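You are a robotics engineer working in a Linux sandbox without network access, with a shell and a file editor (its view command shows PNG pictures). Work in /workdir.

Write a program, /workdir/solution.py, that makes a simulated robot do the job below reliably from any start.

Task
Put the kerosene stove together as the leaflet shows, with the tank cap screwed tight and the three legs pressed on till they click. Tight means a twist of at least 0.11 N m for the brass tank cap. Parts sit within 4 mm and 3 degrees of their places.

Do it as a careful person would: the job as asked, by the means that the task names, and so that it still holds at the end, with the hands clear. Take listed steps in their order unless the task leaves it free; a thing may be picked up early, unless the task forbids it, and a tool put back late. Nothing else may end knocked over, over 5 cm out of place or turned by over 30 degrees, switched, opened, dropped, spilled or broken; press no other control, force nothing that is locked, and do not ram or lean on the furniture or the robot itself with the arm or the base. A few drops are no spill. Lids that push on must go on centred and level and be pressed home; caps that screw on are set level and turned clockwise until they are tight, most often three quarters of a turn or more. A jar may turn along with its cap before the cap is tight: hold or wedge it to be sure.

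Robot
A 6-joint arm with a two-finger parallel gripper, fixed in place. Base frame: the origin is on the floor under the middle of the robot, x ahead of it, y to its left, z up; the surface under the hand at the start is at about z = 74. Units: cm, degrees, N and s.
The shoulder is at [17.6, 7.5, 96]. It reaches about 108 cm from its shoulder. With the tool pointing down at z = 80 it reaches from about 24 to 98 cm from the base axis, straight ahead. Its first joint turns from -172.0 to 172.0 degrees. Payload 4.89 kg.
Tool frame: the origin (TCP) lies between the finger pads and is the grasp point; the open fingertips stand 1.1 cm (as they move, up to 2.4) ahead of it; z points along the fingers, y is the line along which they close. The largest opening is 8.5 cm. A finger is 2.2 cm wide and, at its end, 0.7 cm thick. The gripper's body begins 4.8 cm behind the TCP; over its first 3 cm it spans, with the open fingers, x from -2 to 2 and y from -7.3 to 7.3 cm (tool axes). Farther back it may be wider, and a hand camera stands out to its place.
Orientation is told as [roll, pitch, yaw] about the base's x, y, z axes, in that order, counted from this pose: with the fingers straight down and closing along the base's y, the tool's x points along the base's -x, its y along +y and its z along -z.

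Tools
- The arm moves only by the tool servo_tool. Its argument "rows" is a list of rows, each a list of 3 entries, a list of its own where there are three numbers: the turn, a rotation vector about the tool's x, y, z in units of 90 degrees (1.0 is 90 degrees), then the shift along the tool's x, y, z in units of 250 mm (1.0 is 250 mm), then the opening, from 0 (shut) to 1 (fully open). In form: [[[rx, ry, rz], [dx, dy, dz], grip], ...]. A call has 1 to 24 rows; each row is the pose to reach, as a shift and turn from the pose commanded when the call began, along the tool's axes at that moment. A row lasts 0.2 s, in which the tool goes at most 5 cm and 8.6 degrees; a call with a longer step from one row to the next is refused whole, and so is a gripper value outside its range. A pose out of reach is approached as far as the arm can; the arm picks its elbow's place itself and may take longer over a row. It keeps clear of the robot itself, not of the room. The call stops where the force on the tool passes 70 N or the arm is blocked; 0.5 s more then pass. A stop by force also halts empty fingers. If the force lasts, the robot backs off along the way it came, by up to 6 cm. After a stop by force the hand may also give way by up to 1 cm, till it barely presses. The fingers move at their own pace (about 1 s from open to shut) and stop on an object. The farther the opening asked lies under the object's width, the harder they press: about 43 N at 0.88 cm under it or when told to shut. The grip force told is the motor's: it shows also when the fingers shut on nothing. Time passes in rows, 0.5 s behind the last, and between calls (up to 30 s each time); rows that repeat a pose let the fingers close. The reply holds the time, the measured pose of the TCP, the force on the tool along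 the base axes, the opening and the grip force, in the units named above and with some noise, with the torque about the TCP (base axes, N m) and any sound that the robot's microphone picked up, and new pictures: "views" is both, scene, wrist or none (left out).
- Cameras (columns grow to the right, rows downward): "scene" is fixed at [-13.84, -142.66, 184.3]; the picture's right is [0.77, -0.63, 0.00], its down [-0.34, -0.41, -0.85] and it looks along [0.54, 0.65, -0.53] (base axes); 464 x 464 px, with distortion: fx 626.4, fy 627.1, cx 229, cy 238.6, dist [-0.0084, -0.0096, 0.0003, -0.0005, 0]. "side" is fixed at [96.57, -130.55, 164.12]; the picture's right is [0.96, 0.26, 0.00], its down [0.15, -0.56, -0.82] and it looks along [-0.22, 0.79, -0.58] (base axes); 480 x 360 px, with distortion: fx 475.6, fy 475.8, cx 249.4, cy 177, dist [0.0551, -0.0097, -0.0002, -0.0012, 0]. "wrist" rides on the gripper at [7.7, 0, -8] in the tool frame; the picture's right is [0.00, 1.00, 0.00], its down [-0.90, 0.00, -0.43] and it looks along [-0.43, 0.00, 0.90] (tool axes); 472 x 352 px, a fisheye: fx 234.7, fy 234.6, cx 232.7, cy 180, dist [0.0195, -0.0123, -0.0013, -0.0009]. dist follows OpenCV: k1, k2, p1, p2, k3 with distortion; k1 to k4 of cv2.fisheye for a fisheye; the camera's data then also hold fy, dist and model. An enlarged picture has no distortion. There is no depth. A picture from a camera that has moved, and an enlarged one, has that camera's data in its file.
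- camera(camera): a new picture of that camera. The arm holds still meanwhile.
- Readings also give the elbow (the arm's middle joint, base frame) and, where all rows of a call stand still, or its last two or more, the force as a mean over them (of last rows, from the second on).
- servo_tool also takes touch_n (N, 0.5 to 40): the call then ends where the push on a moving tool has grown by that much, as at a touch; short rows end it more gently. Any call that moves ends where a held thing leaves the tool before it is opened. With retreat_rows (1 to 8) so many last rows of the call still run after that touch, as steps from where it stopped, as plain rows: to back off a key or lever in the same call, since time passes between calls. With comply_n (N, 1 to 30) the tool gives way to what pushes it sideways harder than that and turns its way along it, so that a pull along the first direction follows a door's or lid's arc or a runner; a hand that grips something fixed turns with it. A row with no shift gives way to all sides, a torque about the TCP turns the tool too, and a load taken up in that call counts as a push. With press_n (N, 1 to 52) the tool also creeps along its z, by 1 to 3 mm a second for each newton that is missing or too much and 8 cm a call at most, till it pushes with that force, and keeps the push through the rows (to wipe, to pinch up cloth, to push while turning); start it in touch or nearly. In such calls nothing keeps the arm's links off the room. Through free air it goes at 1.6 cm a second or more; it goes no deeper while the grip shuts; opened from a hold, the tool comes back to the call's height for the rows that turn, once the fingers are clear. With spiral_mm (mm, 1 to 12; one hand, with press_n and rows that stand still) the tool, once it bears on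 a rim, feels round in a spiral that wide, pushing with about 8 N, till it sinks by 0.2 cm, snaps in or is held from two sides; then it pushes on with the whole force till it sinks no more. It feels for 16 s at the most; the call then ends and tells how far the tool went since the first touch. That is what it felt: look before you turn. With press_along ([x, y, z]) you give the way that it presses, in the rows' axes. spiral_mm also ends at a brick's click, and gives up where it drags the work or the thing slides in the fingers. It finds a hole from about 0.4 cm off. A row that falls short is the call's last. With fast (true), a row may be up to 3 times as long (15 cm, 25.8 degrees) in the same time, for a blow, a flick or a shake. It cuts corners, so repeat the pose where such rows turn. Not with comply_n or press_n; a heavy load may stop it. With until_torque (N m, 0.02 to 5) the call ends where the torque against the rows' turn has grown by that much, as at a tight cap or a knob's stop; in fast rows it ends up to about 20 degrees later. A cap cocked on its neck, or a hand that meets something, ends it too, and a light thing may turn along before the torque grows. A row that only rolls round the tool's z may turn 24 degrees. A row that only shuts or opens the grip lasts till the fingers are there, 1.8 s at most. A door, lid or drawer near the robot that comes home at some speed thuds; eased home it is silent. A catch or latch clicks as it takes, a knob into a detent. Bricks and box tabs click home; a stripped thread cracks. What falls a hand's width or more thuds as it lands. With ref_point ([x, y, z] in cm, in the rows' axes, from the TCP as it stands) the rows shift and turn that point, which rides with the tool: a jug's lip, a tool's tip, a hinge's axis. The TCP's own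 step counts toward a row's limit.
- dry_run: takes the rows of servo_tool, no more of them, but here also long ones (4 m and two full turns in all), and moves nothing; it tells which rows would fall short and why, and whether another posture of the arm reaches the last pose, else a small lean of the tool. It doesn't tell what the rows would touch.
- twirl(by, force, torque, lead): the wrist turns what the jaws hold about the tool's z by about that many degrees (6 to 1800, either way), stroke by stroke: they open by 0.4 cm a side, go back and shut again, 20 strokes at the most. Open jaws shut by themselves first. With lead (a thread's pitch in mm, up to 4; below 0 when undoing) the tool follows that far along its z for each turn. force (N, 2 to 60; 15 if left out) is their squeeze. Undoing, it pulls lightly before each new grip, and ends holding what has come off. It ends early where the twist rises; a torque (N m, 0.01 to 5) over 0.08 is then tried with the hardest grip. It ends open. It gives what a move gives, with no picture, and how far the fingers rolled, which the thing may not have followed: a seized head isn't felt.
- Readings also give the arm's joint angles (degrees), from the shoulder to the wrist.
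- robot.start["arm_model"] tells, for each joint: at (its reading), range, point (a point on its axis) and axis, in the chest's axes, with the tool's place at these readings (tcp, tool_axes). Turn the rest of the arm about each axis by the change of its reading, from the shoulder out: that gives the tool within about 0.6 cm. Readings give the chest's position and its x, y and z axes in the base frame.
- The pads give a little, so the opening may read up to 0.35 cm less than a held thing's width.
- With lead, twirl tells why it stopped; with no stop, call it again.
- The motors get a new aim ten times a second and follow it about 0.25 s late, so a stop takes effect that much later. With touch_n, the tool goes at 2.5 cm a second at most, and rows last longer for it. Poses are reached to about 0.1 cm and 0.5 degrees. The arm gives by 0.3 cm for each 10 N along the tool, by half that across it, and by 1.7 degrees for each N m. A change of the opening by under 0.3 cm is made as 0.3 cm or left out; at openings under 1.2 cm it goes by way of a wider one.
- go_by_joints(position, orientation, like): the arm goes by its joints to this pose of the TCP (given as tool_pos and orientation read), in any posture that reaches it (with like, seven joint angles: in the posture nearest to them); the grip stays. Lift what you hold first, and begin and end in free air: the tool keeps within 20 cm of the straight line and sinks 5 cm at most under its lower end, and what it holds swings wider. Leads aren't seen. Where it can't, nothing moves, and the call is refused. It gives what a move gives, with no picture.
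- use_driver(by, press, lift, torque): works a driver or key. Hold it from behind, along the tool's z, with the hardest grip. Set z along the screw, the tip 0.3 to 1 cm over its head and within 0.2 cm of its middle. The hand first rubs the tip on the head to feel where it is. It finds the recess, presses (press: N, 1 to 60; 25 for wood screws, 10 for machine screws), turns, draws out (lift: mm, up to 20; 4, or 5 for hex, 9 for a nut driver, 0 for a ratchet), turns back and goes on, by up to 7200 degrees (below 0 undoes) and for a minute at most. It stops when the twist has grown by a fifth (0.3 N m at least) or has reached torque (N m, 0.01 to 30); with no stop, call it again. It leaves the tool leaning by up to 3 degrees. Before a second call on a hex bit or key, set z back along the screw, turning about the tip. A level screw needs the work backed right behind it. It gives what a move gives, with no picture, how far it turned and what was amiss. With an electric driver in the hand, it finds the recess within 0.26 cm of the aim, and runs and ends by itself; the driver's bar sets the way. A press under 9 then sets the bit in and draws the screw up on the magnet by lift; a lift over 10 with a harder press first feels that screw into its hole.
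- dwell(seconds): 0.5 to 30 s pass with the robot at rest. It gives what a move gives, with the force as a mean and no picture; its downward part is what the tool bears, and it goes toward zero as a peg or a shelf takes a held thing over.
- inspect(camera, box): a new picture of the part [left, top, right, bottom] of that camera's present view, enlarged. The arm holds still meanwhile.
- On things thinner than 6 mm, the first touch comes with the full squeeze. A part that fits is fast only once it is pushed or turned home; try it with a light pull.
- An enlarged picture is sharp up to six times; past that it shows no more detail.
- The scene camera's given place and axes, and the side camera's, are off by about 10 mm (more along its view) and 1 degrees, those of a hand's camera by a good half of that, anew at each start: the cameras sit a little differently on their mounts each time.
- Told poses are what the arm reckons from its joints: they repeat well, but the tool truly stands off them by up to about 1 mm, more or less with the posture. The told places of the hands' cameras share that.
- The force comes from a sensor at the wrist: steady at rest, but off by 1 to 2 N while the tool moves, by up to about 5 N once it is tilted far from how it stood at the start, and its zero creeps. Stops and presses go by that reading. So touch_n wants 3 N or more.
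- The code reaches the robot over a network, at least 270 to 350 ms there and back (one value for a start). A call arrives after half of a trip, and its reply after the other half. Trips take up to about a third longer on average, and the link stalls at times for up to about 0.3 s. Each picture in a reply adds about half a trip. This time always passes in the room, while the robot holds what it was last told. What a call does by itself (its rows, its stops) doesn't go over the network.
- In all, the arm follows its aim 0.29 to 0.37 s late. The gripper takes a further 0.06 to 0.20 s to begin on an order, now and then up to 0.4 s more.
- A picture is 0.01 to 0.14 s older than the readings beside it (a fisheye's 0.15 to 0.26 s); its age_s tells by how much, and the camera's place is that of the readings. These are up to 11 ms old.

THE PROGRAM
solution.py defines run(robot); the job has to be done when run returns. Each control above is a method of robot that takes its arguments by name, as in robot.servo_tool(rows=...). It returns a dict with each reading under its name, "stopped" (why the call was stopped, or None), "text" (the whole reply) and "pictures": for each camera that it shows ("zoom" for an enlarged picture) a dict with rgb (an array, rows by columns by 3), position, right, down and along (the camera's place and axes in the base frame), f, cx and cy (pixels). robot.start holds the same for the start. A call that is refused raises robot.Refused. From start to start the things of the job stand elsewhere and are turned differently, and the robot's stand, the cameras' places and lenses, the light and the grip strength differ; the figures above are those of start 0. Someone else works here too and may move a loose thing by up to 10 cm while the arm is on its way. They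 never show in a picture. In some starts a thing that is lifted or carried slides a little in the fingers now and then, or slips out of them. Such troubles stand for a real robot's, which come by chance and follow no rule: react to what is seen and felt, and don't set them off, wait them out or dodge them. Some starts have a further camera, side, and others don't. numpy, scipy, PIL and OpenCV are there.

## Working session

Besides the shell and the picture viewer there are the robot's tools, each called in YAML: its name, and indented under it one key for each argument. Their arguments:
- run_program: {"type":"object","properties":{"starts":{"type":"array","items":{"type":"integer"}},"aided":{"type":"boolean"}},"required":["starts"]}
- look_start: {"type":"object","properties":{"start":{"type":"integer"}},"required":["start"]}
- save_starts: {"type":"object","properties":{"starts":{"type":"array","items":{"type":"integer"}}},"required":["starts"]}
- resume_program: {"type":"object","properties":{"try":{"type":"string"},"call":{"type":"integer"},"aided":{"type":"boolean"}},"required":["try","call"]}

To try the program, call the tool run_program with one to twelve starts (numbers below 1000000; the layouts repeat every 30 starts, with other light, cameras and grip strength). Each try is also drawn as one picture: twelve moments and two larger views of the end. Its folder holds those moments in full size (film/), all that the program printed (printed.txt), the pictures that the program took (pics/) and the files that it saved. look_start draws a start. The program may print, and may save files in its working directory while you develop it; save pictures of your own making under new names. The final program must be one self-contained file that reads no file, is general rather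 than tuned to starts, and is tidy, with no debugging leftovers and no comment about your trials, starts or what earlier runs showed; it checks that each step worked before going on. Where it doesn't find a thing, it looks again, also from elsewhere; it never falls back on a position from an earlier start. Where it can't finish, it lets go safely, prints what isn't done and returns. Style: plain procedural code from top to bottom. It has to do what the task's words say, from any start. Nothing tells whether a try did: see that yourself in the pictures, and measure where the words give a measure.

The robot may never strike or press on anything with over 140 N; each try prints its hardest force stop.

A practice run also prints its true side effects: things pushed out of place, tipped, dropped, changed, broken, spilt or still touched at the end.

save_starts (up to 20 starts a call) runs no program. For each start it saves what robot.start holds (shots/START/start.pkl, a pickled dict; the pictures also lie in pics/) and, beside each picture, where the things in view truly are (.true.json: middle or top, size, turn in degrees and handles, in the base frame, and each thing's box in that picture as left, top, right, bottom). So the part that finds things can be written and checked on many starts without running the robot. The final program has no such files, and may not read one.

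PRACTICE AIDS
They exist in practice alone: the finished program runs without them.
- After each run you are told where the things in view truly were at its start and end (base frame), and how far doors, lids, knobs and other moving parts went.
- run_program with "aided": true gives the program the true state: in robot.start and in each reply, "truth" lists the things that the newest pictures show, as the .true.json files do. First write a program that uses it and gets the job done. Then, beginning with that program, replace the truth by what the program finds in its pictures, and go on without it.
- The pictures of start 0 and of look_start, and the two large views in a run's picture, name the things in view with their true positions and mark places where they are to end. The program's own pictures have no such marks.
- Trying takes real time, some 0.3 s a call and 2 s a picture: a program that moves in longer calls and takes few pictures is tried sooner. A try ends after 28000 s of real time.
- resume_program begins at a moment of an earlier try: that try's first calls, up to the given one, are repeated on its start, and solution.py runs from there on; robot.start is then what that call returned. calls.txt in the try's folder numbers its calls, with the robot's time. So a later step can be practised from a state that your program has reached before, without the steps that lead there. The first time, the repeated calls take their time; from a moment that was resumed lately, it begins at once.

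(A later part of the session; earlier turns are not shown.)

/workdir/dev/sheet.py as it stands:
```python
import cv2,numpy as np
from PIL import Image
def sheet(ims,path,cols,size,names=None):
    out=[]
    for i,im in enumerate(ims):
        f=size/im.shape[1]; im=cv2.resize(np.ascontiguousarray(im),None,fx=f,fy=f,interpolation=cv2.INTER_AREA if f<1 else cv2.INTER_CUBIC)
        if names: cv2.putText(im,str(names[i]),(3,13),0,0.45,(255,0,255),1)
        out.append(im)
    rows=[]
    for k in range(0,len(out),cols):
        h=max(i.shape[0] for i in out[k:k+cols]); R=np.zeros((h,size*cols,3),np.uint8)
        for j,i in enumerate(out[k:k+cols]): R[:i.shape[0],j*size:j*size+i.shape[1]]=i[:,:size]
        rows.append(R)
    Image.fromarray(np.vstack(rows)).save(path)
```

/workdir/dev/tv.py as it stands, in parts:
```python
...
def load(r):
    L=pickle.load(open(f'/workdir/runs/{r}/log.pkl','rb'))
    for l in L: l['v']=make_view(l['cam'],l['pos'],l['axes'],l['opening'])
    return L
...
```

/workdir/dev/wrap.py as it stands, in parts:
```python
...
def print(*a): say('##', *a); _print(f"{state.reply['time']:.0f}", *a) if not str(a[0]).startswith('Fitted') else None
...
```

run_program:
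  starts: [1,2,4,5,6,7,9,10]
  aided: true

```text
start 1: the program ran to its end; ended at 621 s after 278 calls; force stops 0; side effects: none; picture: runs/022_start1/film.png
truly, at the start (base frame, cm): stove tank middle [70.0, 0.0, 79.1], turned -90.0 degrees; narrow flame sleeve middle [54.9, -31.5, 77.3], turned -87.0 degrees; wide flame sleeve middle [50.2, -45.7, 78.1], turned 128.0 degrees; heat jacket middle [80.6, -49.4, 78.9], turned 155.0 degrees; flame spreader middle [48.6, -11.5, 75.1], turned -52.0 degrees; stove top ring middle [77.2, 31.3, 74.8], turned -76.0 degrees; pan support middle [79.0, -23.5, 75.6], turned -45.0 degrees; brass tank cap middle [55.2, 46.4, 74.7], turned 81.0 degrees; stove leg middle [52.9, 29.8, 82.6], turned -93.0 degrees; stove leg middle [52.6, 24.0, 82.6], turned -93.0 degrees; stove leg middle [52.2, 18.2, 82.6], turned -93.0 degrees
truly, at the end (base frame, cm): stove tank middle [69.9, -0.6, 79.1], turned -94.0 degrees; narrow flame sleeve middle [69.9, -0.6, 86.7], turned -85.0 degrees; wide flame sleeve middle [70.0, -0.6, 87.5], turned -173.0 degrees; heat jacket middle [69.9, -0.6, 88.3], turned -160.0 degrees; flame spreader middle [69.9, -0.7, 90.5], turned -30.0 degrees; stove top ring middle [70.0, -0.7, 93.0], turned -94.0 degrees; pan support middle [69.9, -0.6, 94.1], turned -4.0 degrees; brass tank cap middle [59.6, -1.8, 81.2], turned 53.0 degrees; stove leg middle [63.9, -9.6, 86.2], turned -51.0 degrees; stove leg middle [65.1, 9.1, 86.2], turned 128.0 degrees; stove leg middle [80.7, -1.4, 86.2], turned -122.0 degrees; stove leaflet middle [100.6, -2.5, 87.3], turned -91.0 degrees
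202 Again: the narrow sleeve is no longer where it was seen.
618 The stove is put together.
cpu 37 pics 98

start 2: the program ran to its end; ended at 626 s after 291 calls; force stops 0; side effects: none; picture: runs/022_start2/film.png
truly, at the start (base frame, cm): stove tank middle [75.0, -15.0, 79.1], turned -90.0 degrees; narrow flame sleeve middle [55.9, -38.9, 77.3], turned -143.0 degrees; wide flame sleeve middle [70.3, -59.4, 78.1], turned 152.0 degrees; heat jacket middle [92.0, -64.2, 78.9], turned 176.0 degrees; flame spreader middle [53.0, -15.5, 75.1], turned 10.0 degrees; stove top ring middle [82.6, 16.3, 74.8], turned -75.0 degrees; pan support middle [79.9, -37.9, 75.6], turned -67.0 degrees; brass tank cap middle [55.7, 13.7, 74.7], turned -110.0 degrees; stove leg middle [63.9, 16.7, 82.6], turned -88.0 degrees; stove leg middle [64.1, 10.9, 82.6], turned -88.0 degrees; stove leg middle [64.3, 5.1, 82.6], turned -88.0 degrees; peg board middle [64.1, 10.9, 75.4], turned -88.0 degrees
truly, at the end (base frame, cm): stove tank middle [74.9, -15.1, 79.1], turned -90.0 degrees; narrow flame sleeve middle [74.9, -15.1, 86.7], turned -98.0 degrees; wide flame sleeve middle [74.8, -15.1, 87.5], turned -147.0 degrees; heat jacket middle [74.8, -15.2, 88.3], turned -58.0 degrees; flame spreader middle [74.9, -15.1, 90.5], turned 45.0 degrees; stove top ring middle [74.9, -15.3, 93.0], turned -90.0 degrees; pan support middle [74.9, -15.3, 94.1], turned -90.0 degrees; brass tank cap middle [64.6, -17.0, 81.2], turned -166.0 degrees; stove leg middle [69.5, -24.5, 86.2], turned -27.0 degrees; stove leg middle [69.4, -5.8, 86.2], turned -73.0 degrees; stove leg middle [85.7, -15.1, 86.2], turned 38.0 degrees; stove leaflet middle [106.1, -14.6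, 87.3], turned -92.0 degrees; peg board middle [64.1, 10.9, 75.4], turned -88.0 degrees
328 Again: the jacket is no longer where it was seen.
623 The stove is put together.
cpu 37 pics 99

start 4: the program ran to its end; ended at 707 s after 322 calls; force stops 0; side effects: none; picture: runs/022_start4/film.png
truly, at the start (base frame, cm): stove tank middle [70.0, -5.0, 79.1], turned -90.0 degrees; narrow flame sleeve middle [54.6, -31.6, 77.3], turned -8.0 degrees; wide flame sleeve middle [62.0, -53.9, 78.1], turned -160.0 degrees; heat jacket middle [79.1, -51.6, 78.9], turned -108.0 degrees; flame spreader middle [45.8, -4.7, 75.1], turned 34.0 degrees; stove top ring middle [80.7, 27.3, 74.8], turned -80.0 degrees; pan support middle [79.0, -28.5, 75.6], turned -45.0 degrees; brass tank cap middle [52.2, 46.0, 74.7], turned 73.0 degrees; stove leg middle [59.1, 25.3, 82.6], turned -93.0 degrees; stove leg middle [58.8, 19.6, 82.6], turned -93.0 degrees; stove leg middle [58.5, 13.8, 82.6], turned -93.0 degrees; peg board middle [58.8, 19.6, 75.4], turned -93.0 degrees
truly, at the end (base frame, cm): stove tank middle [70.2, -5.9, 79.1], turned -92.0 degrees; narrow flame sleeve middle [70.2, -5.9, 86.7], turned 38.0 degrees; wide flame sleeve middle [70.2, -5.9, 87.5], turned -99.0 degrees; heat jacket middle [70.2, -5.8, 88.3], turned -62.0 degrees; flame spreader middle [70.2, -6.0, 90.5], turned 46.0 degrees; stove top ring middle [70.2, -6.0, 93.0], turned -93.0 degrees; pan support middle [70.2, -6.0, 94.1], turned -2.0 degrees; brass tank cap middle [59.9, -7.3, 81.2], turned 48.0 degrees; stove leg middle [64.4, -15.1, 86.2], turned -50.0 degrees; stove leg middle [65.2, 3.6, 86.2], turned 125.0 degrees; stove leg middle [81.0, -6.4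, 86.2], turned -121.0 degrees; stove leaflet middle [101.3, -11.1, 87.3], turned -91.0 degrees; peg board middle [58.8, 19.6, 75.4], turned -93.0 degrees
704 The stove is put together.
cpu 38 pics 108

start 5: the program ran to its end; ended at 633 s after 285 calls; force stops 0; side effects: none; picture: runs/022_start5/film.png
truly, at the start (base frame, cm): stove tank middle [75.0, 0.0, 79.1], turned -90.0 degrees; narrow flame sleeve middle [64.8, -29.0, 77.3], turned -92.0 degrees; wide flame sleeve middle [57.3, -43.3, 78.1], turned 81.0 degrees; heat jacket middle [99.6, -48.2, 78.9], turned -32.0 degrees; flame spreader middle [63.6, -18.3, 75.1], turned -92.0 degrees; stove top ring middle [83.7, 33.5, 74.8], turned -68.0 degrees; pan support middle [84.0, -23.5, 75.6], turned -45.0 degrees; brass tank cap middle [63.2, 41.2, 74.7], turned 81.0 degrees; stove leg middle [62.4, 28.7, 82.6], turned -125.0 degrees; stove leg middle [59.1, 24.0, 82.6], turned -125.0 degrees; stove leg middle [55.8, 19.2, 82.6], turned -125.0 degrees; peg board middle [59.1, 24.0, 75.4], turned -125.0 degrees
truly, at the end (base frame, cm): stove tank middle [74.7, -0.1, 79.1], turned -91.0 degrees; narrow flame sleeve middle [74.7, -0.1, 86.7], turned -46.0 degrees; wide flame sleeve middle [74.8, -0.2, 87.5], turned 127.0 degrees; heat jacket middle [74.7, -0.1, 88.3], turned 84.0 degrees; flame spreader middle [74.6, -0.2, 90.5], turned -61.0 degrees; stove top ring middle [74.8, -0.2, 93.0], turned -91.0 degrees; pan support middle [74.7, -0.1, 94.1], turned -1.0 degrees; brass tank cap middle [64.5, -1.8, 81.2], turned 54.0 degrees; stove leg middle [69.2, -9.4, 86.2], turned -80.0 degrees; stove leg middle [69.5, 9.3, 86.2], turned 128.0 degrees; stove leg middle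 [85.5, -0.3, 86.2], turned -121.0 degrees; stove leaflet middle [103.7, 12.8, 87.3], turned -102.0 degrees; peg board middle [59.1, 23.9, 75.4], turned -125.0 degrees
630 The stove is put together.
cpu 35 pics 96

start 6: the program ran to its end; ended at 617 s after 283 calls; force stops 0; side effects: none; picture: runs/022_start6/film.png
truly, at the start (base frame, cm): stove tank middle [65.0, -5.0, 79.1], turned -90.0 degrees; narrow flame sleeve middle [45.3, -38.5, 77.3], turned -148.0 degrees; wide flame sleeve middle [49.6, -55.3, 78.1], turned 26.0 degrees; heat jacket middle [74.1, -56.3, 78.9], turned 65.0 degrees; flame spreader middle [52.8, -24.0, 75.1], turned -73.0 degrees; stove top ring middle [70.0, 26.6, 74.8], turned -79.0 degrees; pan support middle [74.0, -28.5, 75.6], turned -45.0 degrees; brass tank cap middle [67.1, 47.2, 74.7], turned 102.0 degrees; stove leg middle [47.5, 25.7, 82.6], turned -93.0 degrees; stove leg middle [47.2, 19.9, 82.6], turned -93.0 degrees; stove leg middle [46.9, 14.1, 82.6], turned -93.0 degrees
truly, at the end (base frame, cm): stove tank middle [65.1, -5.6, 79.1], turned -93.0 degrees; narrow flame sleeve middle [65.2, -5.6, 86.7], turned -87.0 degrees; wide flame sleeve middle [65.1, -5.5, 87.5], turned 86.0 degrees; heat jacket middle [65.2, -5.6, 88.3], turned 110.0 degrees; flame spreader middle [65.1, -5.6, 90.5], turned -29.0 degrees; stove top ring middle [65.1, -5.7, 93.1], turned -93.0 degrees; pan support middle [65.1, -5.6, 94.1], turned -4.0 degrees; brass tank cap middle [54.8, -6.8, 81.2], turned 59.0 degrees; stove leg middle [59.2, -14.6, 86.2], turned -51.0 degrees; stove leg middle [60.2, 4.0, 86.2], turned 128.0 degrees; stove leg middle [75.9, -6.2, 86.2], turned -122.0 degrees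; stove leaflet middle [94.9, -5.0, 87.3], turned -90.0 degrees
271 Again: the wide sleeve is no longer where it was seen.
614 The stove is put together.
cpu 37 pics 97

start 7: the program ran to its end; ended at 760 s after 339 calls; force stops 0; side effects: none; picture: runs/022_start7/film.png
truly, at the start (base frame, cm): stove tank middle [65.0, -10.0, 79.1], turned -90.0 degrees; narrow flame sleeve middle [50.2, -40.3, 77.3], turned -92.0 degrees; wide flame sleeve middle [52.6, -58.5, 78.1], turned -146.0 degrees; heat jacket middle [78.8, -60.3, 78.9], turned 30.0 degrees; flame spreader middle [46.8, -29.2, 75.1], turned 108.0 degrees; stove top ring middle [68.8, 20.8, 74.8], turned -74.0 degrees; pan support middle [74.0, -33.5, 75.6], turned -45.0 degrees; brass tank cap middle [48.5, 37.6, 74.7], turned 157.0 degrees; stove leg middle [41.7, 20.7, 82.6], turned -76.0 degrees; stove leg middle [43.1, 15.1, 82.6], turned -76.0 degrees; stove leg middle [44.5, 9.5, 82.6], turned -76.0 degrees
truly, at the end (base frame, cm): stove tank middle [64.7, -9.9, 79.1], turned -92.0 degrees; narrow flame sleeve middle [64.7, -9.9, 86.7], turned -32.0 degrees; wide flame sleeve middle [64.8, -9.9, 87.5], turned -87.0 degrees; heat jacket middle [64.7, -9.9, 88.3], turned 135.0 degrees; flame spreader middle [64.6, -10.0, 90.5], turned -180.0 degrees; stove top ring middle [68.8, 20.8, 74.8], turned -74.0 degrees; pan support middle [74.0, -33.5, 75.6], turned -45.0 degrees; brass tank cap middle [54.4, -11.4, 81.2], turned 121.0 degrees; stove leg middle [75.5, -10.3, 86.2], turned 34.0 degrees; stove leg middle [41.6, 3.0, 82.6], turned -66.0 degrees; stove leg middle [42.9, -2.5, 82.6], turned -75.0 degrees; peg board middle [41.5, 4.0, 75.4], turned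 -75.0 degrees
80 Again: the cap is no longer where it was seen.
269 Again: the spreader left the fingers.
440 Again: the fingers did not close on the leg 1.
491 Again: the leg 1 is no longer where it was seen.
540 Again: the leg 1 is no longer where it was seen.
669 Again: the leg 2 is no longer where it was seen.
683 Again: the leg 2 is no longer where it was seen.
698 Again: the leg 2 is no longer where it was seen.
712 Again: the leg 2 is no longer where it was seen.
727 Again: the leg 2 is no longer where it was seen.
741 Again: the leg 2 is no longer where it was seen.
756 Again: the leg 2 is no longer where it was seen.
757 Stopped: the leg 2 could not be fitted. Not done: leg 2, leg 3, top ring, pan support
cpu 42 pics 120

start 9: the program ran to its end; ended at 270 s after 88 calls; force stops 0; side effects: none; picture: runs/022_start9/film.png
truly, at the start (base frame, cm): stove tank middle [70.0, -5.0, 79.1], turned -90.0 degrees; narrow flame sleeve middle [60.3, -34.3, 77.3], turned -89.0 degrees; wide flame sleeve middle [46.6, -35.9, 78.1], turned 3.0 degrees; heat jacket middle [76.2, -51.4, 78.9], turned -97.0 degrees; flame spreader middle [51.6, -16.5, 75.1], turned -99.0 degrees; stove top ring middle [80.4, 26.1, 74.8], turned -76.0 degrees; pan support middle [79.0, -28.5, 75.6], turned -45.0 degrees; brass tank cap middle [50.3, 24.6, 74.7], turned -105.0 degrees; stove leg middle [58.6, 27.2, 82.6], turned -88.0 degrees; stove leg middle [58.8, 21.4, 82.6], turned -88.0 degrees; stove leg middle [59.0, 15.6, 82.6], turned -88.0 degrees; peg board middle [58.8, 21.4, 75.4], turned -88.0 degrees
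truly, at the end (base frame, cm): stove tank middle [83.1, -17.0, 86.3], turned 165.0 degrees; narrow flame sleeve middle [60.3, -34.3, 77.3], turned -89.0 degrees; wide flame sleeve middle [46.6, -35.9, 78.1], turned 3.0 degrees; heat jacket middle [76.2, -51.4, 78.9], turned -97.0 degrees; flame spreader middle [51.6, -16.5, 75.1], turned -99.0 degrees; stove top ring middle [80.4, 26.1, 74.8], turned -76.0 degrees; pan support middle [79.2, -30.0, 75.6], turned -54.0 degrees; brass tank cap middle [85.5, -11.9, 95.3], turned 83.0 degrees; stove leg middle [58.6, 27.2, 82.6], turned -88.0 degrees; stove leg middle [58.8, 21.4, 82.6], turned -88.0 degrees; stove leg middle [59.0, 15.6, 82.6], turned -88.0 degrees; stove leaflet middle [101.2, -9.6, 87.3], turned -90.0 degrees
204 Again: the cap does not sit in its place.
223 Again: the cap is no longer where it was seen.
265 Stopped: the stove is not to be found. Not done: cap, narrow sleeve, spreader, wide sleeve, jacket, leg 1, leg 2, leg 3, top ring, pan support
270 The hand could not be taken clear: the cap left the fingers.
cpu 31 pics 35

start 10: the program ran to its end; ended at 625 s after 283 calls; force stops 0; side effects: none; picture: runs/022_start10/film.png
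truly, at the start (base frame, cm): stove tank middle [70.0, 5.0, 79.1], turned -90.0 degrees; narrow flame sleeve middle [52.5, -24.0, 77.3], turned 175.0 degrees; wide flame sleeve middle [57.4, -43.3, 78.1], turned -149.0 degrees; heat jacket middle [89.1, -44.5, 78.9], turned -94.0 degrees; flame spreader middle [43.0, 0.9, 75.1], turned -87.0 degrees; stove top ring middle [78.0, 34.0, 74.8], turned -70.0 degrees; pan support middle [76.7, -19.6, 75.6], turned -46.0 degrees; brass tank cap middle [62.4, 53.7, 74.7], turned 62.0 degrees; stove leg middle [49.8, 31.0, 82.6], turned -121.0 degrees; stove leg middle [46.8, 26.1, 82.6], turned -121.0 degrees; stove leg middle [43.8, 21.1, 82.6], turned -121.0 degrees; peg board middle [46.8, 26.1, 75.4], turned -121.0 degrees
truly, at the end (base frame, cm): stove tank middle [70.0, 5.0, 79.1], turned -90.0 degrees; narrow flame sleeve middle [70.0, 5.0, 86.7], turned -139.0 degrees; wide flame sleeve middle [70.1, 5.0, 87.5], turned -104.0 degrees; heat jacket middle [70.1, 5.0, 88.3], turned -4.0 degrees; flame spreader middle [70.1, 4.9, 90.5], turned -76.0 degrees; stove top ring middle [70.0, 5.0, 93.0], turned -91.0 degrees; pan support middle [70.0, 5.0, 94.1], turned 0.0 degrees; brass tank cap middle [59.8, 3.2, 81.2], turned 39.0 degrees; stove leg middle [64.6, -4.3, 86.2], turned -92.0 degrees; stove leg middle [64.7, 14.4, 86.2], turned 133.0 degrees; stove leg middle [80.8, 4.9, 86.2], turned -117.0 degrees; stove leaflet middle [100.7, 7.7, 87.3], turned -91.0 degrees
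622 The stove is put together.
cpu 38 pics 98
```

```bash
cd /workdir/runs; grep -n -A32 "gap_over_seat \['cap" 022_start9/trace.txt | head -50 | cut -c1-210
```

```text
65: 103.6 gap_over_seat ['cap'] -> 0.5891571525313424
66- 122.4   move set_on_seat p=[59.53, -6.64, 83.39] o=[-0.1, 0.8, -0.6] F=[-2.2, -3.4, 5.7] w=2.87  None
67- 122.4   fit measure_held cap+0 v[19] s=0.52 pos=[59.47 -6.6  80.84] d=[-0.05  0.02  0.14] tilt=0.8 yaw=-60.7 err [ 0.07  0.11 -0.01] true tilt 0 
68: 122.4 gap_over_seat ['cap'] -> -0.01335649789363913
69- 125.7   move screw_tight p=[59.53, -6.52, 83.34] o=[-0.1, 0.8, -119.6] F=[-3.1, -1.5, 2.5] w=2.87  None
70- 125.7   twirl {'by': 400, 'force': 30, 'torque': 0.17, 'lead': 2} time: 156.6 | tool_pos: [59.61, -6.47, 83.31] | orientation: [-0.8, 0.3, -159.6] | contact_force: [0.1, 0.2, -0.1] | mean force: [0.07, 0.02
71- 156.6   twirl {'by': 400, 'force': 30, 'torque': 0.17, 'lead': 2} time: 193.0 | tool_pos: [59.63, -6.4, 83.3] | orientation: [1.3, 0.0, -12.0] | contact_force: [0.2, 0.1, 0.2] | mean force: [0.21, 0.26, 0.0
72- 194.6   move set_opening p=[59.63, -6.4, 83.3] o=[1.3, 0.0, -12.0] F=[0.2, 0.1, 0.0] w=5.05  None
73- 196.1   fit follow_stove tank+0 v[20] s=0.53 pos=[70.04 -5.84 74.  ] d=[-0.11 -0.92  0.  ] tilt=0.0 yaw=-0.4 err [0.04 0.06 0.  ] true tilt 0 
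74- 196.1 screw_tight [] -> None
75- 196.1   fit follow_stove tank+0 v[21] s=0.55 pos=[70.03 -5.85 74.  ] d=[-0.01 -0.01  0.  ] tilt=0.0 yaw=-0.1 err [0.03 0.05 0.  ] true tilt 0 
76- 196.1   fit is_in_place cap+0 v[21] s=0.61 pos=[59.59 -6.34 80.52] d=[-0.2   1.23  0.12] tilt=2.5 yaw=-179.7 err [-0.01  0.1   0.07] true tilt 0 
77- 196.1   fit is_in_place cap+0 v[21] s=0.05 pos=[59.73 -7.51 80.4 ] d=[-0.06  0.06  0.  ] tilt=0.0 yaw=-179.7 err [ 0.13 -1.11 -0.05] true tilt 0 
78- 196.1 is_in_place ['cap', ''] -> False
79- 200.5   fit follow_stove tank+0 v[22] s=0.63 pos=[70.04 -5.85 74.  ] d=[ 0. -0.  0.] tilt=0.0 yaw=-0.1 err [0.04 0.05 0.  ] true tilt 0 
80- 204.1   fit follow_stove tank+0 v[23] s=0.63 pos=[70.04 -5.84 74.  ] d=[0.01 0.01 0.  ] tilt=0.0 yaw=-0.3 err [0.04 0.06 0.  ] true tilt 0 
81- 204.1   fit views_of_stove tank+0 v[22, 23] s=0.63 pos=[70.04 -5.85 74.  ] d=[-0. -0.  0.] tilt=0.0 yaw=-0.3 err [0.04 0.05 0.  ] true tilt 0 
82- 204.1   fit is_in_place cap+0 v[22, 23] s=0.64 pos=[59.77 -6.3  80.5 ] d=[0.18 0.04 0.1 ] tilt=2.0 yaw=-179.7 err [0.15 0.09 0.04] true tilt 0 
83- 204.1   fit is_in_place cap+0 v[22, 23] s=0.63 pos=[59.71 -6.31 80.4 ] d=[0.12 0.02 0.  ] tilt=0.0 yaw=-179.7 err [ 0.11  0.09 -0.05] true tilt 0 
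84- 204.1 is_in_place ['cap', ''] -> False
85- 204.1 ## Again: the cap does not sit in its place.
86- 209.7   fit confirm cap+0 v[24] s=0.66 pos=[60.18 -6.22 79.71] d=[ 0.47  0.09 -0.69] tilt=11.8 yaw=-179.6 err [ 0.44  0.14 -0.76] true tilt 0 
87- 209.7 choose_grasp ['cap'] -> (array([0. , 0. , 2.6]), array([-59.62,   3.24, -11.33,   0.  ]), 5.0)
88- 217.2   fit confirm cap+0 v[25] s=0.32 pos=[60.27 -6.39 79.71] d=[ 0.09 -0.17  0.  ] tilt=11.8 yaw=-179.6 err [ 0.53 -0.03 -0.76] true tilt 0 
89- 221.0   fit confirm cap+0 v[26] s=0.29 pos=[60.39 -6.55 79.71] d=[ 0.12 -0.16  0.  ] tilt=11.8 yaw=-179.7 err [ 0.64 -0.19 -0.76] true tilt 0 
90- 223.3 ## Again: the cap is no longer where it was seen.
91- 229.0   fit confirm cap+0 v[27] s=0.79 pos=[60.28 -6.23 79.65] d=[ 0.01  0.16 -0.06] tilt=15.6 yaw=-179.6 err [ 0.49  0.1  -0.83] true tilt 0 
92- 229.0 choose_grasp ['cap'] -> (array([0. , 0. , 2.6]), array([ 45.36,   5.35, -14.68,   0.  ]), 5.0)
93- 237.0   fit confirm cap+0 v[28] s=0.46 pos=[60.21 -5.7  79.65] d=[-0.07  0.53  0.  ] tilt=15.6 yaw=-179.4 err [ 0.42  0.63 -0.83] true tilt 0 
94- 240.7   fit confirm cap+0 v[29] s=0.50 pos=[60.41 -5.47 79.65] d=[0.2  0.23 0.  ] tilt=15.6 yaw=-179.0 err [ 0.62  0.86 -0.83] true tilt 0 
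95- 243.3   move set_opening p=[59.64, -6.05, 82.22] o=[-6.7, -13.9, 46.4] F=[2.6, -1.5, 1.6] w=2.99  None
96- 245.3   fit measure_held cap+0 v[30] s=0.35 pos=[60.43 -5.38 82.45] d=[ 0.07  0.09 -0.12] tilt=14.1 yaw=-179.1 err [ 0.86  0.65 -0.92] true tilt 9 
97- 248.9   carry [60. -6. 90.] [60. -6. 90.] [60. -6. 90.] [59. -7. 90.] [59. -7. 90.] [59. -7. 90.] [59. -7. 90.] [59. -7. 90.] [59. -8. 90.]
98- 248.9   fit measure_held cap+0 v[31] s=0.35 pos=[59.78 -7.63 86.52] d=[-0.    0.01 -0.16] tilt=0.1 yaw=135.4 err [ 0.88 -0.03 -1.13] true tilt 21 
99- 248.9   fit follow_stove tank+0 v[31] s=0.13 pos=[70.05 -5.73 74.  ] d=[0.01 0.11 0.  ] tilt=0.0 yaw=-0.3 err [ 3.25  6.37 -3.9 ] true tilt 21 
100- 253.3   fit follow_stove tank+0 v[32] s=0.17 pos=[ 73.39 -19.89  74.  ] d=[-0.86 -0.51  0.  ] tilt=0.0 yaw=-0.3 err [  2.49 -11.09 -10.9 ] true tilt 59 
```

```bash
cd /workdir/runs; grep -n -A48 "Fitted the jacket" 022_start7/trace.txt | cut -c1-190; grep -B4 "left the fingers" 022_start7/trace.txt | cut -c1-250
```

```text
178: 407.7 ## Fitted the jacket.
179- 412.7 search ['board', '', '', ''] -> None
180- 416.5 search ['board', '', '', ''] -> None
181- 422.0   fit search board+0 v[60] s=0.38 pos=[ 36.2  -83.46  74.  ] d=[0.62 1.1  0.  ] tilt=0.0 yaw=92.4  
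182- 422.0 search ['board', '', '', ''] -> board
183- 422.0 choose_grasp ['leg 1'] -> (array([ 0.  ,  0.  , 11.08]), array([-75.,   0.,  -0.,   0.]), 4.0)
184- 429.5   fit confirm leg 1+0 v[61] s=0.43 pos=[ 36.7  -77.93  75.4 ] d=[ 0.74 -0.26  0.  ] tilt=0.0 yaw=-0.0 err [ -6.2  -75.43   0.  ] true tilt 8 
185- 433.2   fit confirm leg 1+0 v[62] s=0.41 pos=[ 37.19 -78.09  75.4 ] d=[ 0.49 -0.16  0.  ] tilt=0.0 yaw=-0.0 err [ -5.71 -75.59   0.  ] true tilt 8 
186- 436.1   move set_opening p=[36.68, -77.98, 86.55] o=[-0.1, 0.0, -75.0] F=[-0.4, -0.7, 0.2] w=0.0  None
187- 438.1   move set_opening p=[36.68, -77.98, 86.55] o=[-0.1, 0.0, -75.0] F=[-0.4, -0.6, 0.2] w=4.0  None
188- 439.9 ## Again: the fingers did not close on the leg 1.
189- 445.1 search ['board', '', '', ''] -> None
190- 448.8 search ['board', '', '', ''] -> None
191- 454.4   fit search board+0 v[65] s=0.31 pos=[ 38.28 -83.29  74.  ] d=[-0.71 -0.52  0.  ] tilt=0.0 yaw=82.8  
192- 454.4   fit search board+0 v[65] s=0.30 pos=[ 33.32 -83.62  74.  ] d=[-0.08 -0.16  0.  ] tilt=0.0 yaw=89.8  
193- 454.4 search ['board', '', '', ''] -> None
194- 477.6   fit search board+0 v[71, 70] s=0.31 pos=[41.14  5.02 74.  ] d=[ 0.19 -0.48  0.  ] tilt=0.0 yaw=105.2 err [-0.36  1.02  0.  ] true tilt 0 
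195- 477.6   fit search board+0 v[71, 70] s=0.27 pos=[42.52  0.19 74.  ] d=[-0.18  0.29  0.  ] tilt=0.0 yaw=105.3 err [ 1.02 -3.81  0.  ] true tilt 0 
196- 477.6   fit search board+0 v[66, 71] s=0.47 pos=[ 31.26 -77.99  74.  ] d=[0.11 1.56 0.  ] tilt=0.0 yaw=0.0 err [-10.24 -81.99   0.  ] true tilt 0 
197- 477.6   fit search board+0 v[66, 71] s=0.07 pos=[ 33.13 -79.91  74.  ] d=[-0.12 -0.01  0.  ] tilt=0.0 yaw=154.7 err [ -8.37 -83.91   0.  ] true tilt 0 
198- 477.6 search ['board', ''] -> board
199- 477.6 choose_grasp ['leg 1'] -> (array([ 0.  ,  0.  , 11.08]), array([-15.,   0.,  -0.,   0.]), 4.0)
200- 488.5   fit confirm leg 1+0 v[72] s=0.09 pos=[ 25.45 -78.04  75.4 ] d=[-0.01 -0.05  0.  ] tilt=0.0 yaw=0.0 err [-17.45 -75.54   0.  ] true tilt 8 
201- 490.9 ## Again: the leg 1 is no longer where it was seen.
202- 495.4 search ['board', '', '', ''] -> None
203- 499.0 search ['board', '', '', ''] -> None
204- 504.6   fit search board+0 v[75] s=0.10 pos=[ 34.85 -83.53  74.  ] d=[ 0.09 -0.29  0.  ] tilt=0.0 yaw=107.7  
205- 504.6 search ['board', '', '', ''] -> None
206- 527.1   fit search board+0 v[81, 80] s=0.38 pos=[41.38  3.95 74.  ] d=[ 0.08 -0.15  0.  ] tilt=0.0 yaw=105.4 err [-0.12 -0.05  0.  ] true tilt 0 
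207- 527.1   fit search board+0 v[81, 76] s=0.22 pos=[42.99 -2.02 74.  ] d=[-0.06 -0.52  0.  ] tilt=0.0 yaw=104.8 err [ 1.49 -6.02  0.  ] true tilt 0 
208- 527.1   fit search board+0 v[76, 81] s=0.38 pos=[ 32.91 -77.87  74.  ] d=[-0.34  1.33  0.  ] tilt=0.0 yaw=0.2 err [ -8.59 -81.87   0.  ] true tilt 0 
209- 527.1   fit search board+0 v[77, 76] s=0.18 pos=[ 52.54 -79.73  74.  ] d=[0.39 0.17 0.  ] tilt=0.0 yaw=72.9 err [ 11.04 -83.73   0.  ] true tilt 0 
210- 527.1 search ['board', ''] -> board
211- 527.1 choose_grasp ['leg 1'] -> (array([ 0.  ,  0.  , 11.08]), array([-15.,   0.,  -0.,   0.]), 4.0)
212- 537.9   fit confirm leg 1+0 v[82] s=0.13 pos=[ 27.42 -77.92  75.4 ] d=[ 0.3  -0.03  0.  ] tilt=0.0 yaw=0.0 err [-15.48 -75.42   0.  ] true tilt 8 
213- 540.3 ## Again: the leg 1 is no longer where it was seen.
214- 544.5 search ['board', '', '', ''] -> None
215- 548.2 search ['board', '', '', ''] -> None
216- 553.6   fit search board+0 v[85] s=0.11 pos=[ 35.05 -82.76  74.  ] d=[0.03 0.01 0.  ] tilt=0.0 yaw=102.6  
217- 553.6 search ['board', '', '', ''] -> None
218- 575.7   fit search board+0 v[91, 90] s=0.31 pos=[41.09  5.04 74.  ] d=[ 0.14 -0.46  0.  ] tilt=0.0 yaw=106.3 err [-0.41  1.04  0.  ] true tilt 0 
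219- 575.7   fit search board+0 v[91, 90] s=0.26 pos=[42.53  0.19 74.  ] d=[-0.17  0.29  0.  ] tilt=0.0 yaw=104.6 err [ 1.03 -3.81  0.  ] true tilt 0 
220- 575.7   fit search board+0 v[86, 87] s=0.23 pos=[ 36.82 -79.41  74.  ] d=[ 0.77 -0.21  0.  ] tilt=0.0 yaw=89.7 err [ -4.68 -83.41   0.  ] true tilt 0 
221- 575.7   fit search board+0 v[87, 86] s=0.19 pos=[ 52.49 -79.8   74.  ] d=[0.34 0.1  0.  ] tilt=0.0 yaw=72.7 err [ 10.99 -83.8    0.  ] true tilt 0 
222- 575.7 search ['board', ''] -> None
223- 598.4   fit search board+0 v[97, 94] s=0.52 pos=[41.51  3.85 74.  ] d=[-0.14  0.1   0.  ] tilt=0.0 yaw=105.0 err [ 0.01 -0.15  0.  ] true tilt 0 
224- 598.4   fit search board+0 v[97, 94] s=0.31 pos=[40.29  8.32 74.  ] d=[ 0.39 -1.03  0.  ] tilt=0.0 yaw=105.4 err [-1.21  4.32  0.  ] true tilt 0 
225- 598.4 search ['board', ''] -> board
226- 598.4 choose_grasp ['leg 1'] -> (array([ 0.  ,  0.  , 11.08]), array([-60.,   0.,  -0.,   0.]), 4.0)
 264.2   move set_opening p=[46.73, -29.33, 77.45] o=[0.1, 0.0, -41.7] F=[-0.2, -0.4, 0.2] w=1.36  None
 266.2   fit measure_held spreader+0 v[34] s=0.54 pos=[ 46.8  -29.45  76.91] d=[ 0.   -0.07 -0.12] tilt=0.1 yaw=18.1 err [ 0.01 -0.15 -0.09] true tilt 0 
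 269.0   carry [ 47. -29.  80.] [ 49. -27.  79.] [ 51. -24.  83.] [ 53. -22.  84.] [ 56. -20.  90.] [ 58. -17.  95.] [ 60. -15.  95.] [ 62. -12.  95.] [ 65. -10.  95.]
 269.0   move set_on_seat p=[53.19, -22.3, 84.64] o=[0.0, 0.0, -26.7] F=[-0.4, -0.7, -0.4] w=0.0  stopped in row 6: the held thing left the tool; the commande
 269.0 ## Again: the spreader left the fingers.
```

```bash
cd /workdir/runs; sed -n 52,65p 022_start9/trace.txt | cut -c1-200; grep "board" 022_start7/trace.txt | head -8 | cut -c1-200; grep -B6 "Again: the cap is" 022_start7/trace.txt | cut -c1-200;  cd ../dev; python3 - <<'E'
import pickle,sys
from sheet import sheet
ims=[];names=[]
for r,idx in (('022_start9',[17,18,21,23]),('022_start7',[0,5,4,13,14]),):
    L=pickle.load(open(f'/workdir/runs/{r}/log.pkl','rb'))
    for i in idx: ims.append(L[i]['cam']['rgb']); names.append(f"{r[-2:]} {i} {L[i]['tag']}")
sheet(ims,'/workdir/dev/t.png',3,600,names)
L=pickle.load(open(f'/workdir/runs/022_start7/log.pkl','rb'))
last=None
for i,l in enumerate(L):
    b=[(t['name'][-5:],t['centre'],t['tilt']) for t in (l['truth'] or []) if t['name'] in('peg board','stove leg')]
    if b and b!=last and i<60: print(i,l['time'],l['tag'],l['pos'],b); last=b
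E
```

```text
  78.7   fit confirm cap+0 v[12] s=0.66 pos=[50.36 24.57 74.  ] d=[-0.02 -0.03  0.  ] tilt=0.0 yaw=0.0 err [ 0.06 -0.03  0.05] true tilt 0 
  82.2   fit confirm cap+0 v[13] s=0.54 pos=[50.36 24.57 74.  ] d=[-0. -0.  0.] tilt=0.0 yaw=-0.0 err [ 0.06 -0.03  0.05] true tilt 0 
  85.0   move set_opening p=[50.42, 24.56, 76.63] o=[-0.1, 0.1, 60.1] F=[-0.5, 0.1, 0.9] w=2.87  None
  86.9   fit measure_held cap+0 v[14] s=0.57 pos=[50.39 24.61 76.86] d=[ 0.03  0.06 -0.11] tilt=0.0 yaw=-0.0 err [ 0.09  0.11 -0.09] true tilt 1 
  94.1   carry [50. 25. 88.] [51. 20. 88.] [51. 15. 87.] [51. 11. 83.] [51.  6. 82.] [51.  2. 79.] [51. -3. 81.] [56. -5. 86.] [60. -7. 89.]
  94.1   fit measure_held cap+0 v[15] s=0.52 pos=[59.79 -6.7  86.72] d=[-0.07  0.08  0.08] tilt=0.6 yaw=-60.0 err [-0.01  0.1  -0.03] true tilt 1 
  94.1   fit follow_stove tank+0 v[15] s=0.63 pos=[70.09 -4.95 74.  ] d=[-0.01  0.01  0.  ] tilt=0.0 yaw=0.1 err [0.09 0.05 0.  ] true tilt 0 
  97.8   fit measure_held cap+0 v[16] s=0.60 pos=[59.91 -6.76 84.39] d=[ 0.04 -0.    0.  ] tilt=0.5 yaw=-60.0 err [0.1  0.04 0.04] true tilt 0 
  97.8   fit follow_stove tank+0 v[16] s=0.62 pos=[70.11 -4.96 74.  ] d=[ 0.03 -0.01  0.  ] tilt=0.0 yaw=-0.0 err [0.11 0.04 0.  ] true tilt 0 
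  97.8   fit measure_held cap+0 v[16, 17] s=0.61 pos=[59.93 -6.75 84.38] d=[ 0.03  0.01 -0.01] tilt=0.7 yaw=-60.0 err [0.13 0.06 0.03] true tilt 0 
  97.8   fit line_up tank+0 v[17] s=0.48 pos=[70.15 -4.92 74.  ] d=[0.04 0.04 0.  ] tilt=0.0 yaw=-0.0 err [0.15 0.08 0.  ] true tilt 0 
 103.6   move lower_till_touch p=[59.89, -6.83, 84.13] o=[0.3, 1.0, 0.1] F=[0.1, 0.0, -0.5] w=2.87  stopped in row 10: the force on the tool changed by as much 
 103.6   fit measure_held cap+0 v[18] s=0.56 pos=[59.87 -6.78 81.44] d=[-0.02 -0.05 -0.03] tilt=0.2 yaw=-60.0 err [ 0.07  0.02 -0.01] true tilt 1 
 103.6 gap_over_seat ['cap'] -> 0.5891571525313424
  48.0   fit search board+0 v[5, 4] s=0.42 pos=[43.06 15.1  74.  ] d=[0.01 0.15 0.  ] tilt=0.0 yaw=103.8 err [-0.04  0.    0.  ] true tilt 0 
  48.0   fit search board+0 v[4, 5] s=0.19 pos=[41.64 20.86 74.  ] d=[-0.01 -0.04  0.  ] tilt=0.0 yaw=102.8 err [-1.46  5.76  0.  ] true tilt 0 
  48.0   fit search board+0 v[0, 1] s=0.22 pos=[ 36.9  -79.37  74.  ] d=[0.15 0.18 0.  ] tilt=0.0 yaw=89.4 err [ -6.2  -94.47   0.  ] true tilt 0 
  48.0   fit search board+0 v[0, 5] s=0.44 pos=[ 31.38 -77.92  74.  ] d=[-1.17  1.28  0.  ] tilt=0.0 yaw=0.4 err [-11.72 -93.02   0.  ] true tilt 0 
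  48.0 search ['board', ''] -> board
 412.7 search ['board', '', '', ''] -> None
 416.5 search ['board', '', '', ''] -> None
 422.0   fit search board+0 v[60] s=0.38 pos=[ 36.2  -83.46  74.  ] d=[0.62 1.1  0.  ] tilt=0.0 yaw=92.4  
  48.0   fit search spreader+0 v[0, 5] s=0.59 pos=[ 46.75 -29.33  74.  ] d=[-0.01 -0.01  0.  ] tilt=0.0 yaw=18.4 err [-0.05 -0.13  0.  ] true tilt 0 
  48.0 search ['spreader', ''] -> spreader
  68.8   fit search cap+0 v[11] s=0.61 pos=[48.54 37.45 74.  ] d=[ 0.09 -0.32  0.  ] tilt=0.0 yaw=-0.0 err [ 0.04 -0.15  0.05] true tilt 0 
  68.8 search ['cap', '', '', ''] -> cap
  68.8 choose_grasp ['cap'] -> (array([0. , 0. , 2.6]), array([30.,  0., -0.,  0.]), 5.0)
  77.3   fit confirm cap+0 v[12] s=0.01 pos=[48.52 37.47 74.  ] d=[-0.02  0.02  0.  ] tilt=0.0 yaw=-0.0 err [-6.18 -5.93  0.05] true tilt 0 
  79.7 ## Again: the cap is no longer where it was seen.
0 2.1 find_everything survey [ 48.06 -35.98 112.  ] [('e leg', [41.7, 20.7, 82.6], 0), ('e leg', [43.1, 15.1, 82.6], 0), ('e leg', [44.5, 9.5, 82.6], 0)]
4 14.7 find_everything survey [ 48.01  33.98 112.04] [('e leg', [41.7, 20.7, 82.6], 0), ('e leg', [43.1, 15.1, 82.6], 0), ('e leg', [44.5, 9.5, 82.6], 0), ('board', [43.1, 15.1, 75.4], 0)]
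6 31.3 find_tank_and_calibrate look_at [ 64.51 -10.32 107.84] [('e leg', [41.7, 20.7, 82.6], 0), ('e leg', [43.1, 15.1, 82.6], 0), ('e leg', [44.5, 9.5, 82.6], 0)]
7 35.3 find_tank_and_calibrate look_at [66.84 -6.48 98.78] [('e leg', [41.7, 20.7, 82.6], 0), ('e leg', [43.1, 15.1, 82.6], 0), ('e leg', [44.5, 9.5, 82.6], 0), ('board', [43.1, 15.1, 75.4], 0)]
17 110.1 set_on_seat line_up [ 54.72 -11.92  89.37] [('e leg', [40.0, 9.6, 82.6], 0), ('e leg', [41.6, 3.0, 82.6], 9), ('e leg', [42.9, -2.5, 82.6], 8), ('board', [41.5, 4.0, 75.4], 0)]
24 212.1 locate look_at [ 49.87 -40.02  98.95] [('e leg', [40.0, 9.6, 82.6], 0), ('e leg', [41.6, 3.0, 82.6], 9), ('e leg', [42.9, -2.5, 82.6], 8)]
28 233.4 set_on_seat line_up [64.7  -9.94 91.29] [('e leg', [40.0, 9.6, 82.6], 0), ('e leg', [41.6, 3.0, 82.6], 9), ('e leg', [42.9, -2.5, 82.6], 8), ('board', [41.5, 4.0, 75.4], 0)]
42 313.2 locate look_at [ 52.31 -57.92  98.95] [('e leg', [40.0, 9.6, 82.6], 0), ('e leg', [41.6, 3.0, 82.6], 9), ('e leg', [42.9, -2.5, 82.6], 8)]
46 337.9 set_on_seat line_up [ 64.64  -5.04 103.32] [('e leg', [40.0, 9.6, 82.6], 0), ('e leg', [41.6, 3.0, 82.6], 9), ('e leg', [42.9, -2.5, 82.6], 8), ('board', [41.5, 4.0, 75.4], 0)]
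50 364.1 locate look_at [ 75.26 -57.45  98.46] [('e leg', [40.0, 9.6, 82.6], 0), ('e leg', [41.6, 3.0, 82.6], 9), ('e leg', [42.9, -2.5, 82.6], 8)]
54 389.6 set_on_seat line_up [ 64.69 -16.06 104.9 ] [('e leg', [40.0, 9.6, 82.6], 0), ('e leg', [41.6, 3.0, 82.6], 9), ('e leg', [42.9, -2.5, 82.6], 8), ('board', [41.5, 4.0, 75.4], 0)]
58 412.7 locate look_at [ 31.11 -77.27  98.95] [('e leg', [40.0, 9.6, 82.6], 0), ('e leg', [41.6, 3.0, 82.6], 9), ('e leg', [42.9, -2.5, 82.6], 8)]
```

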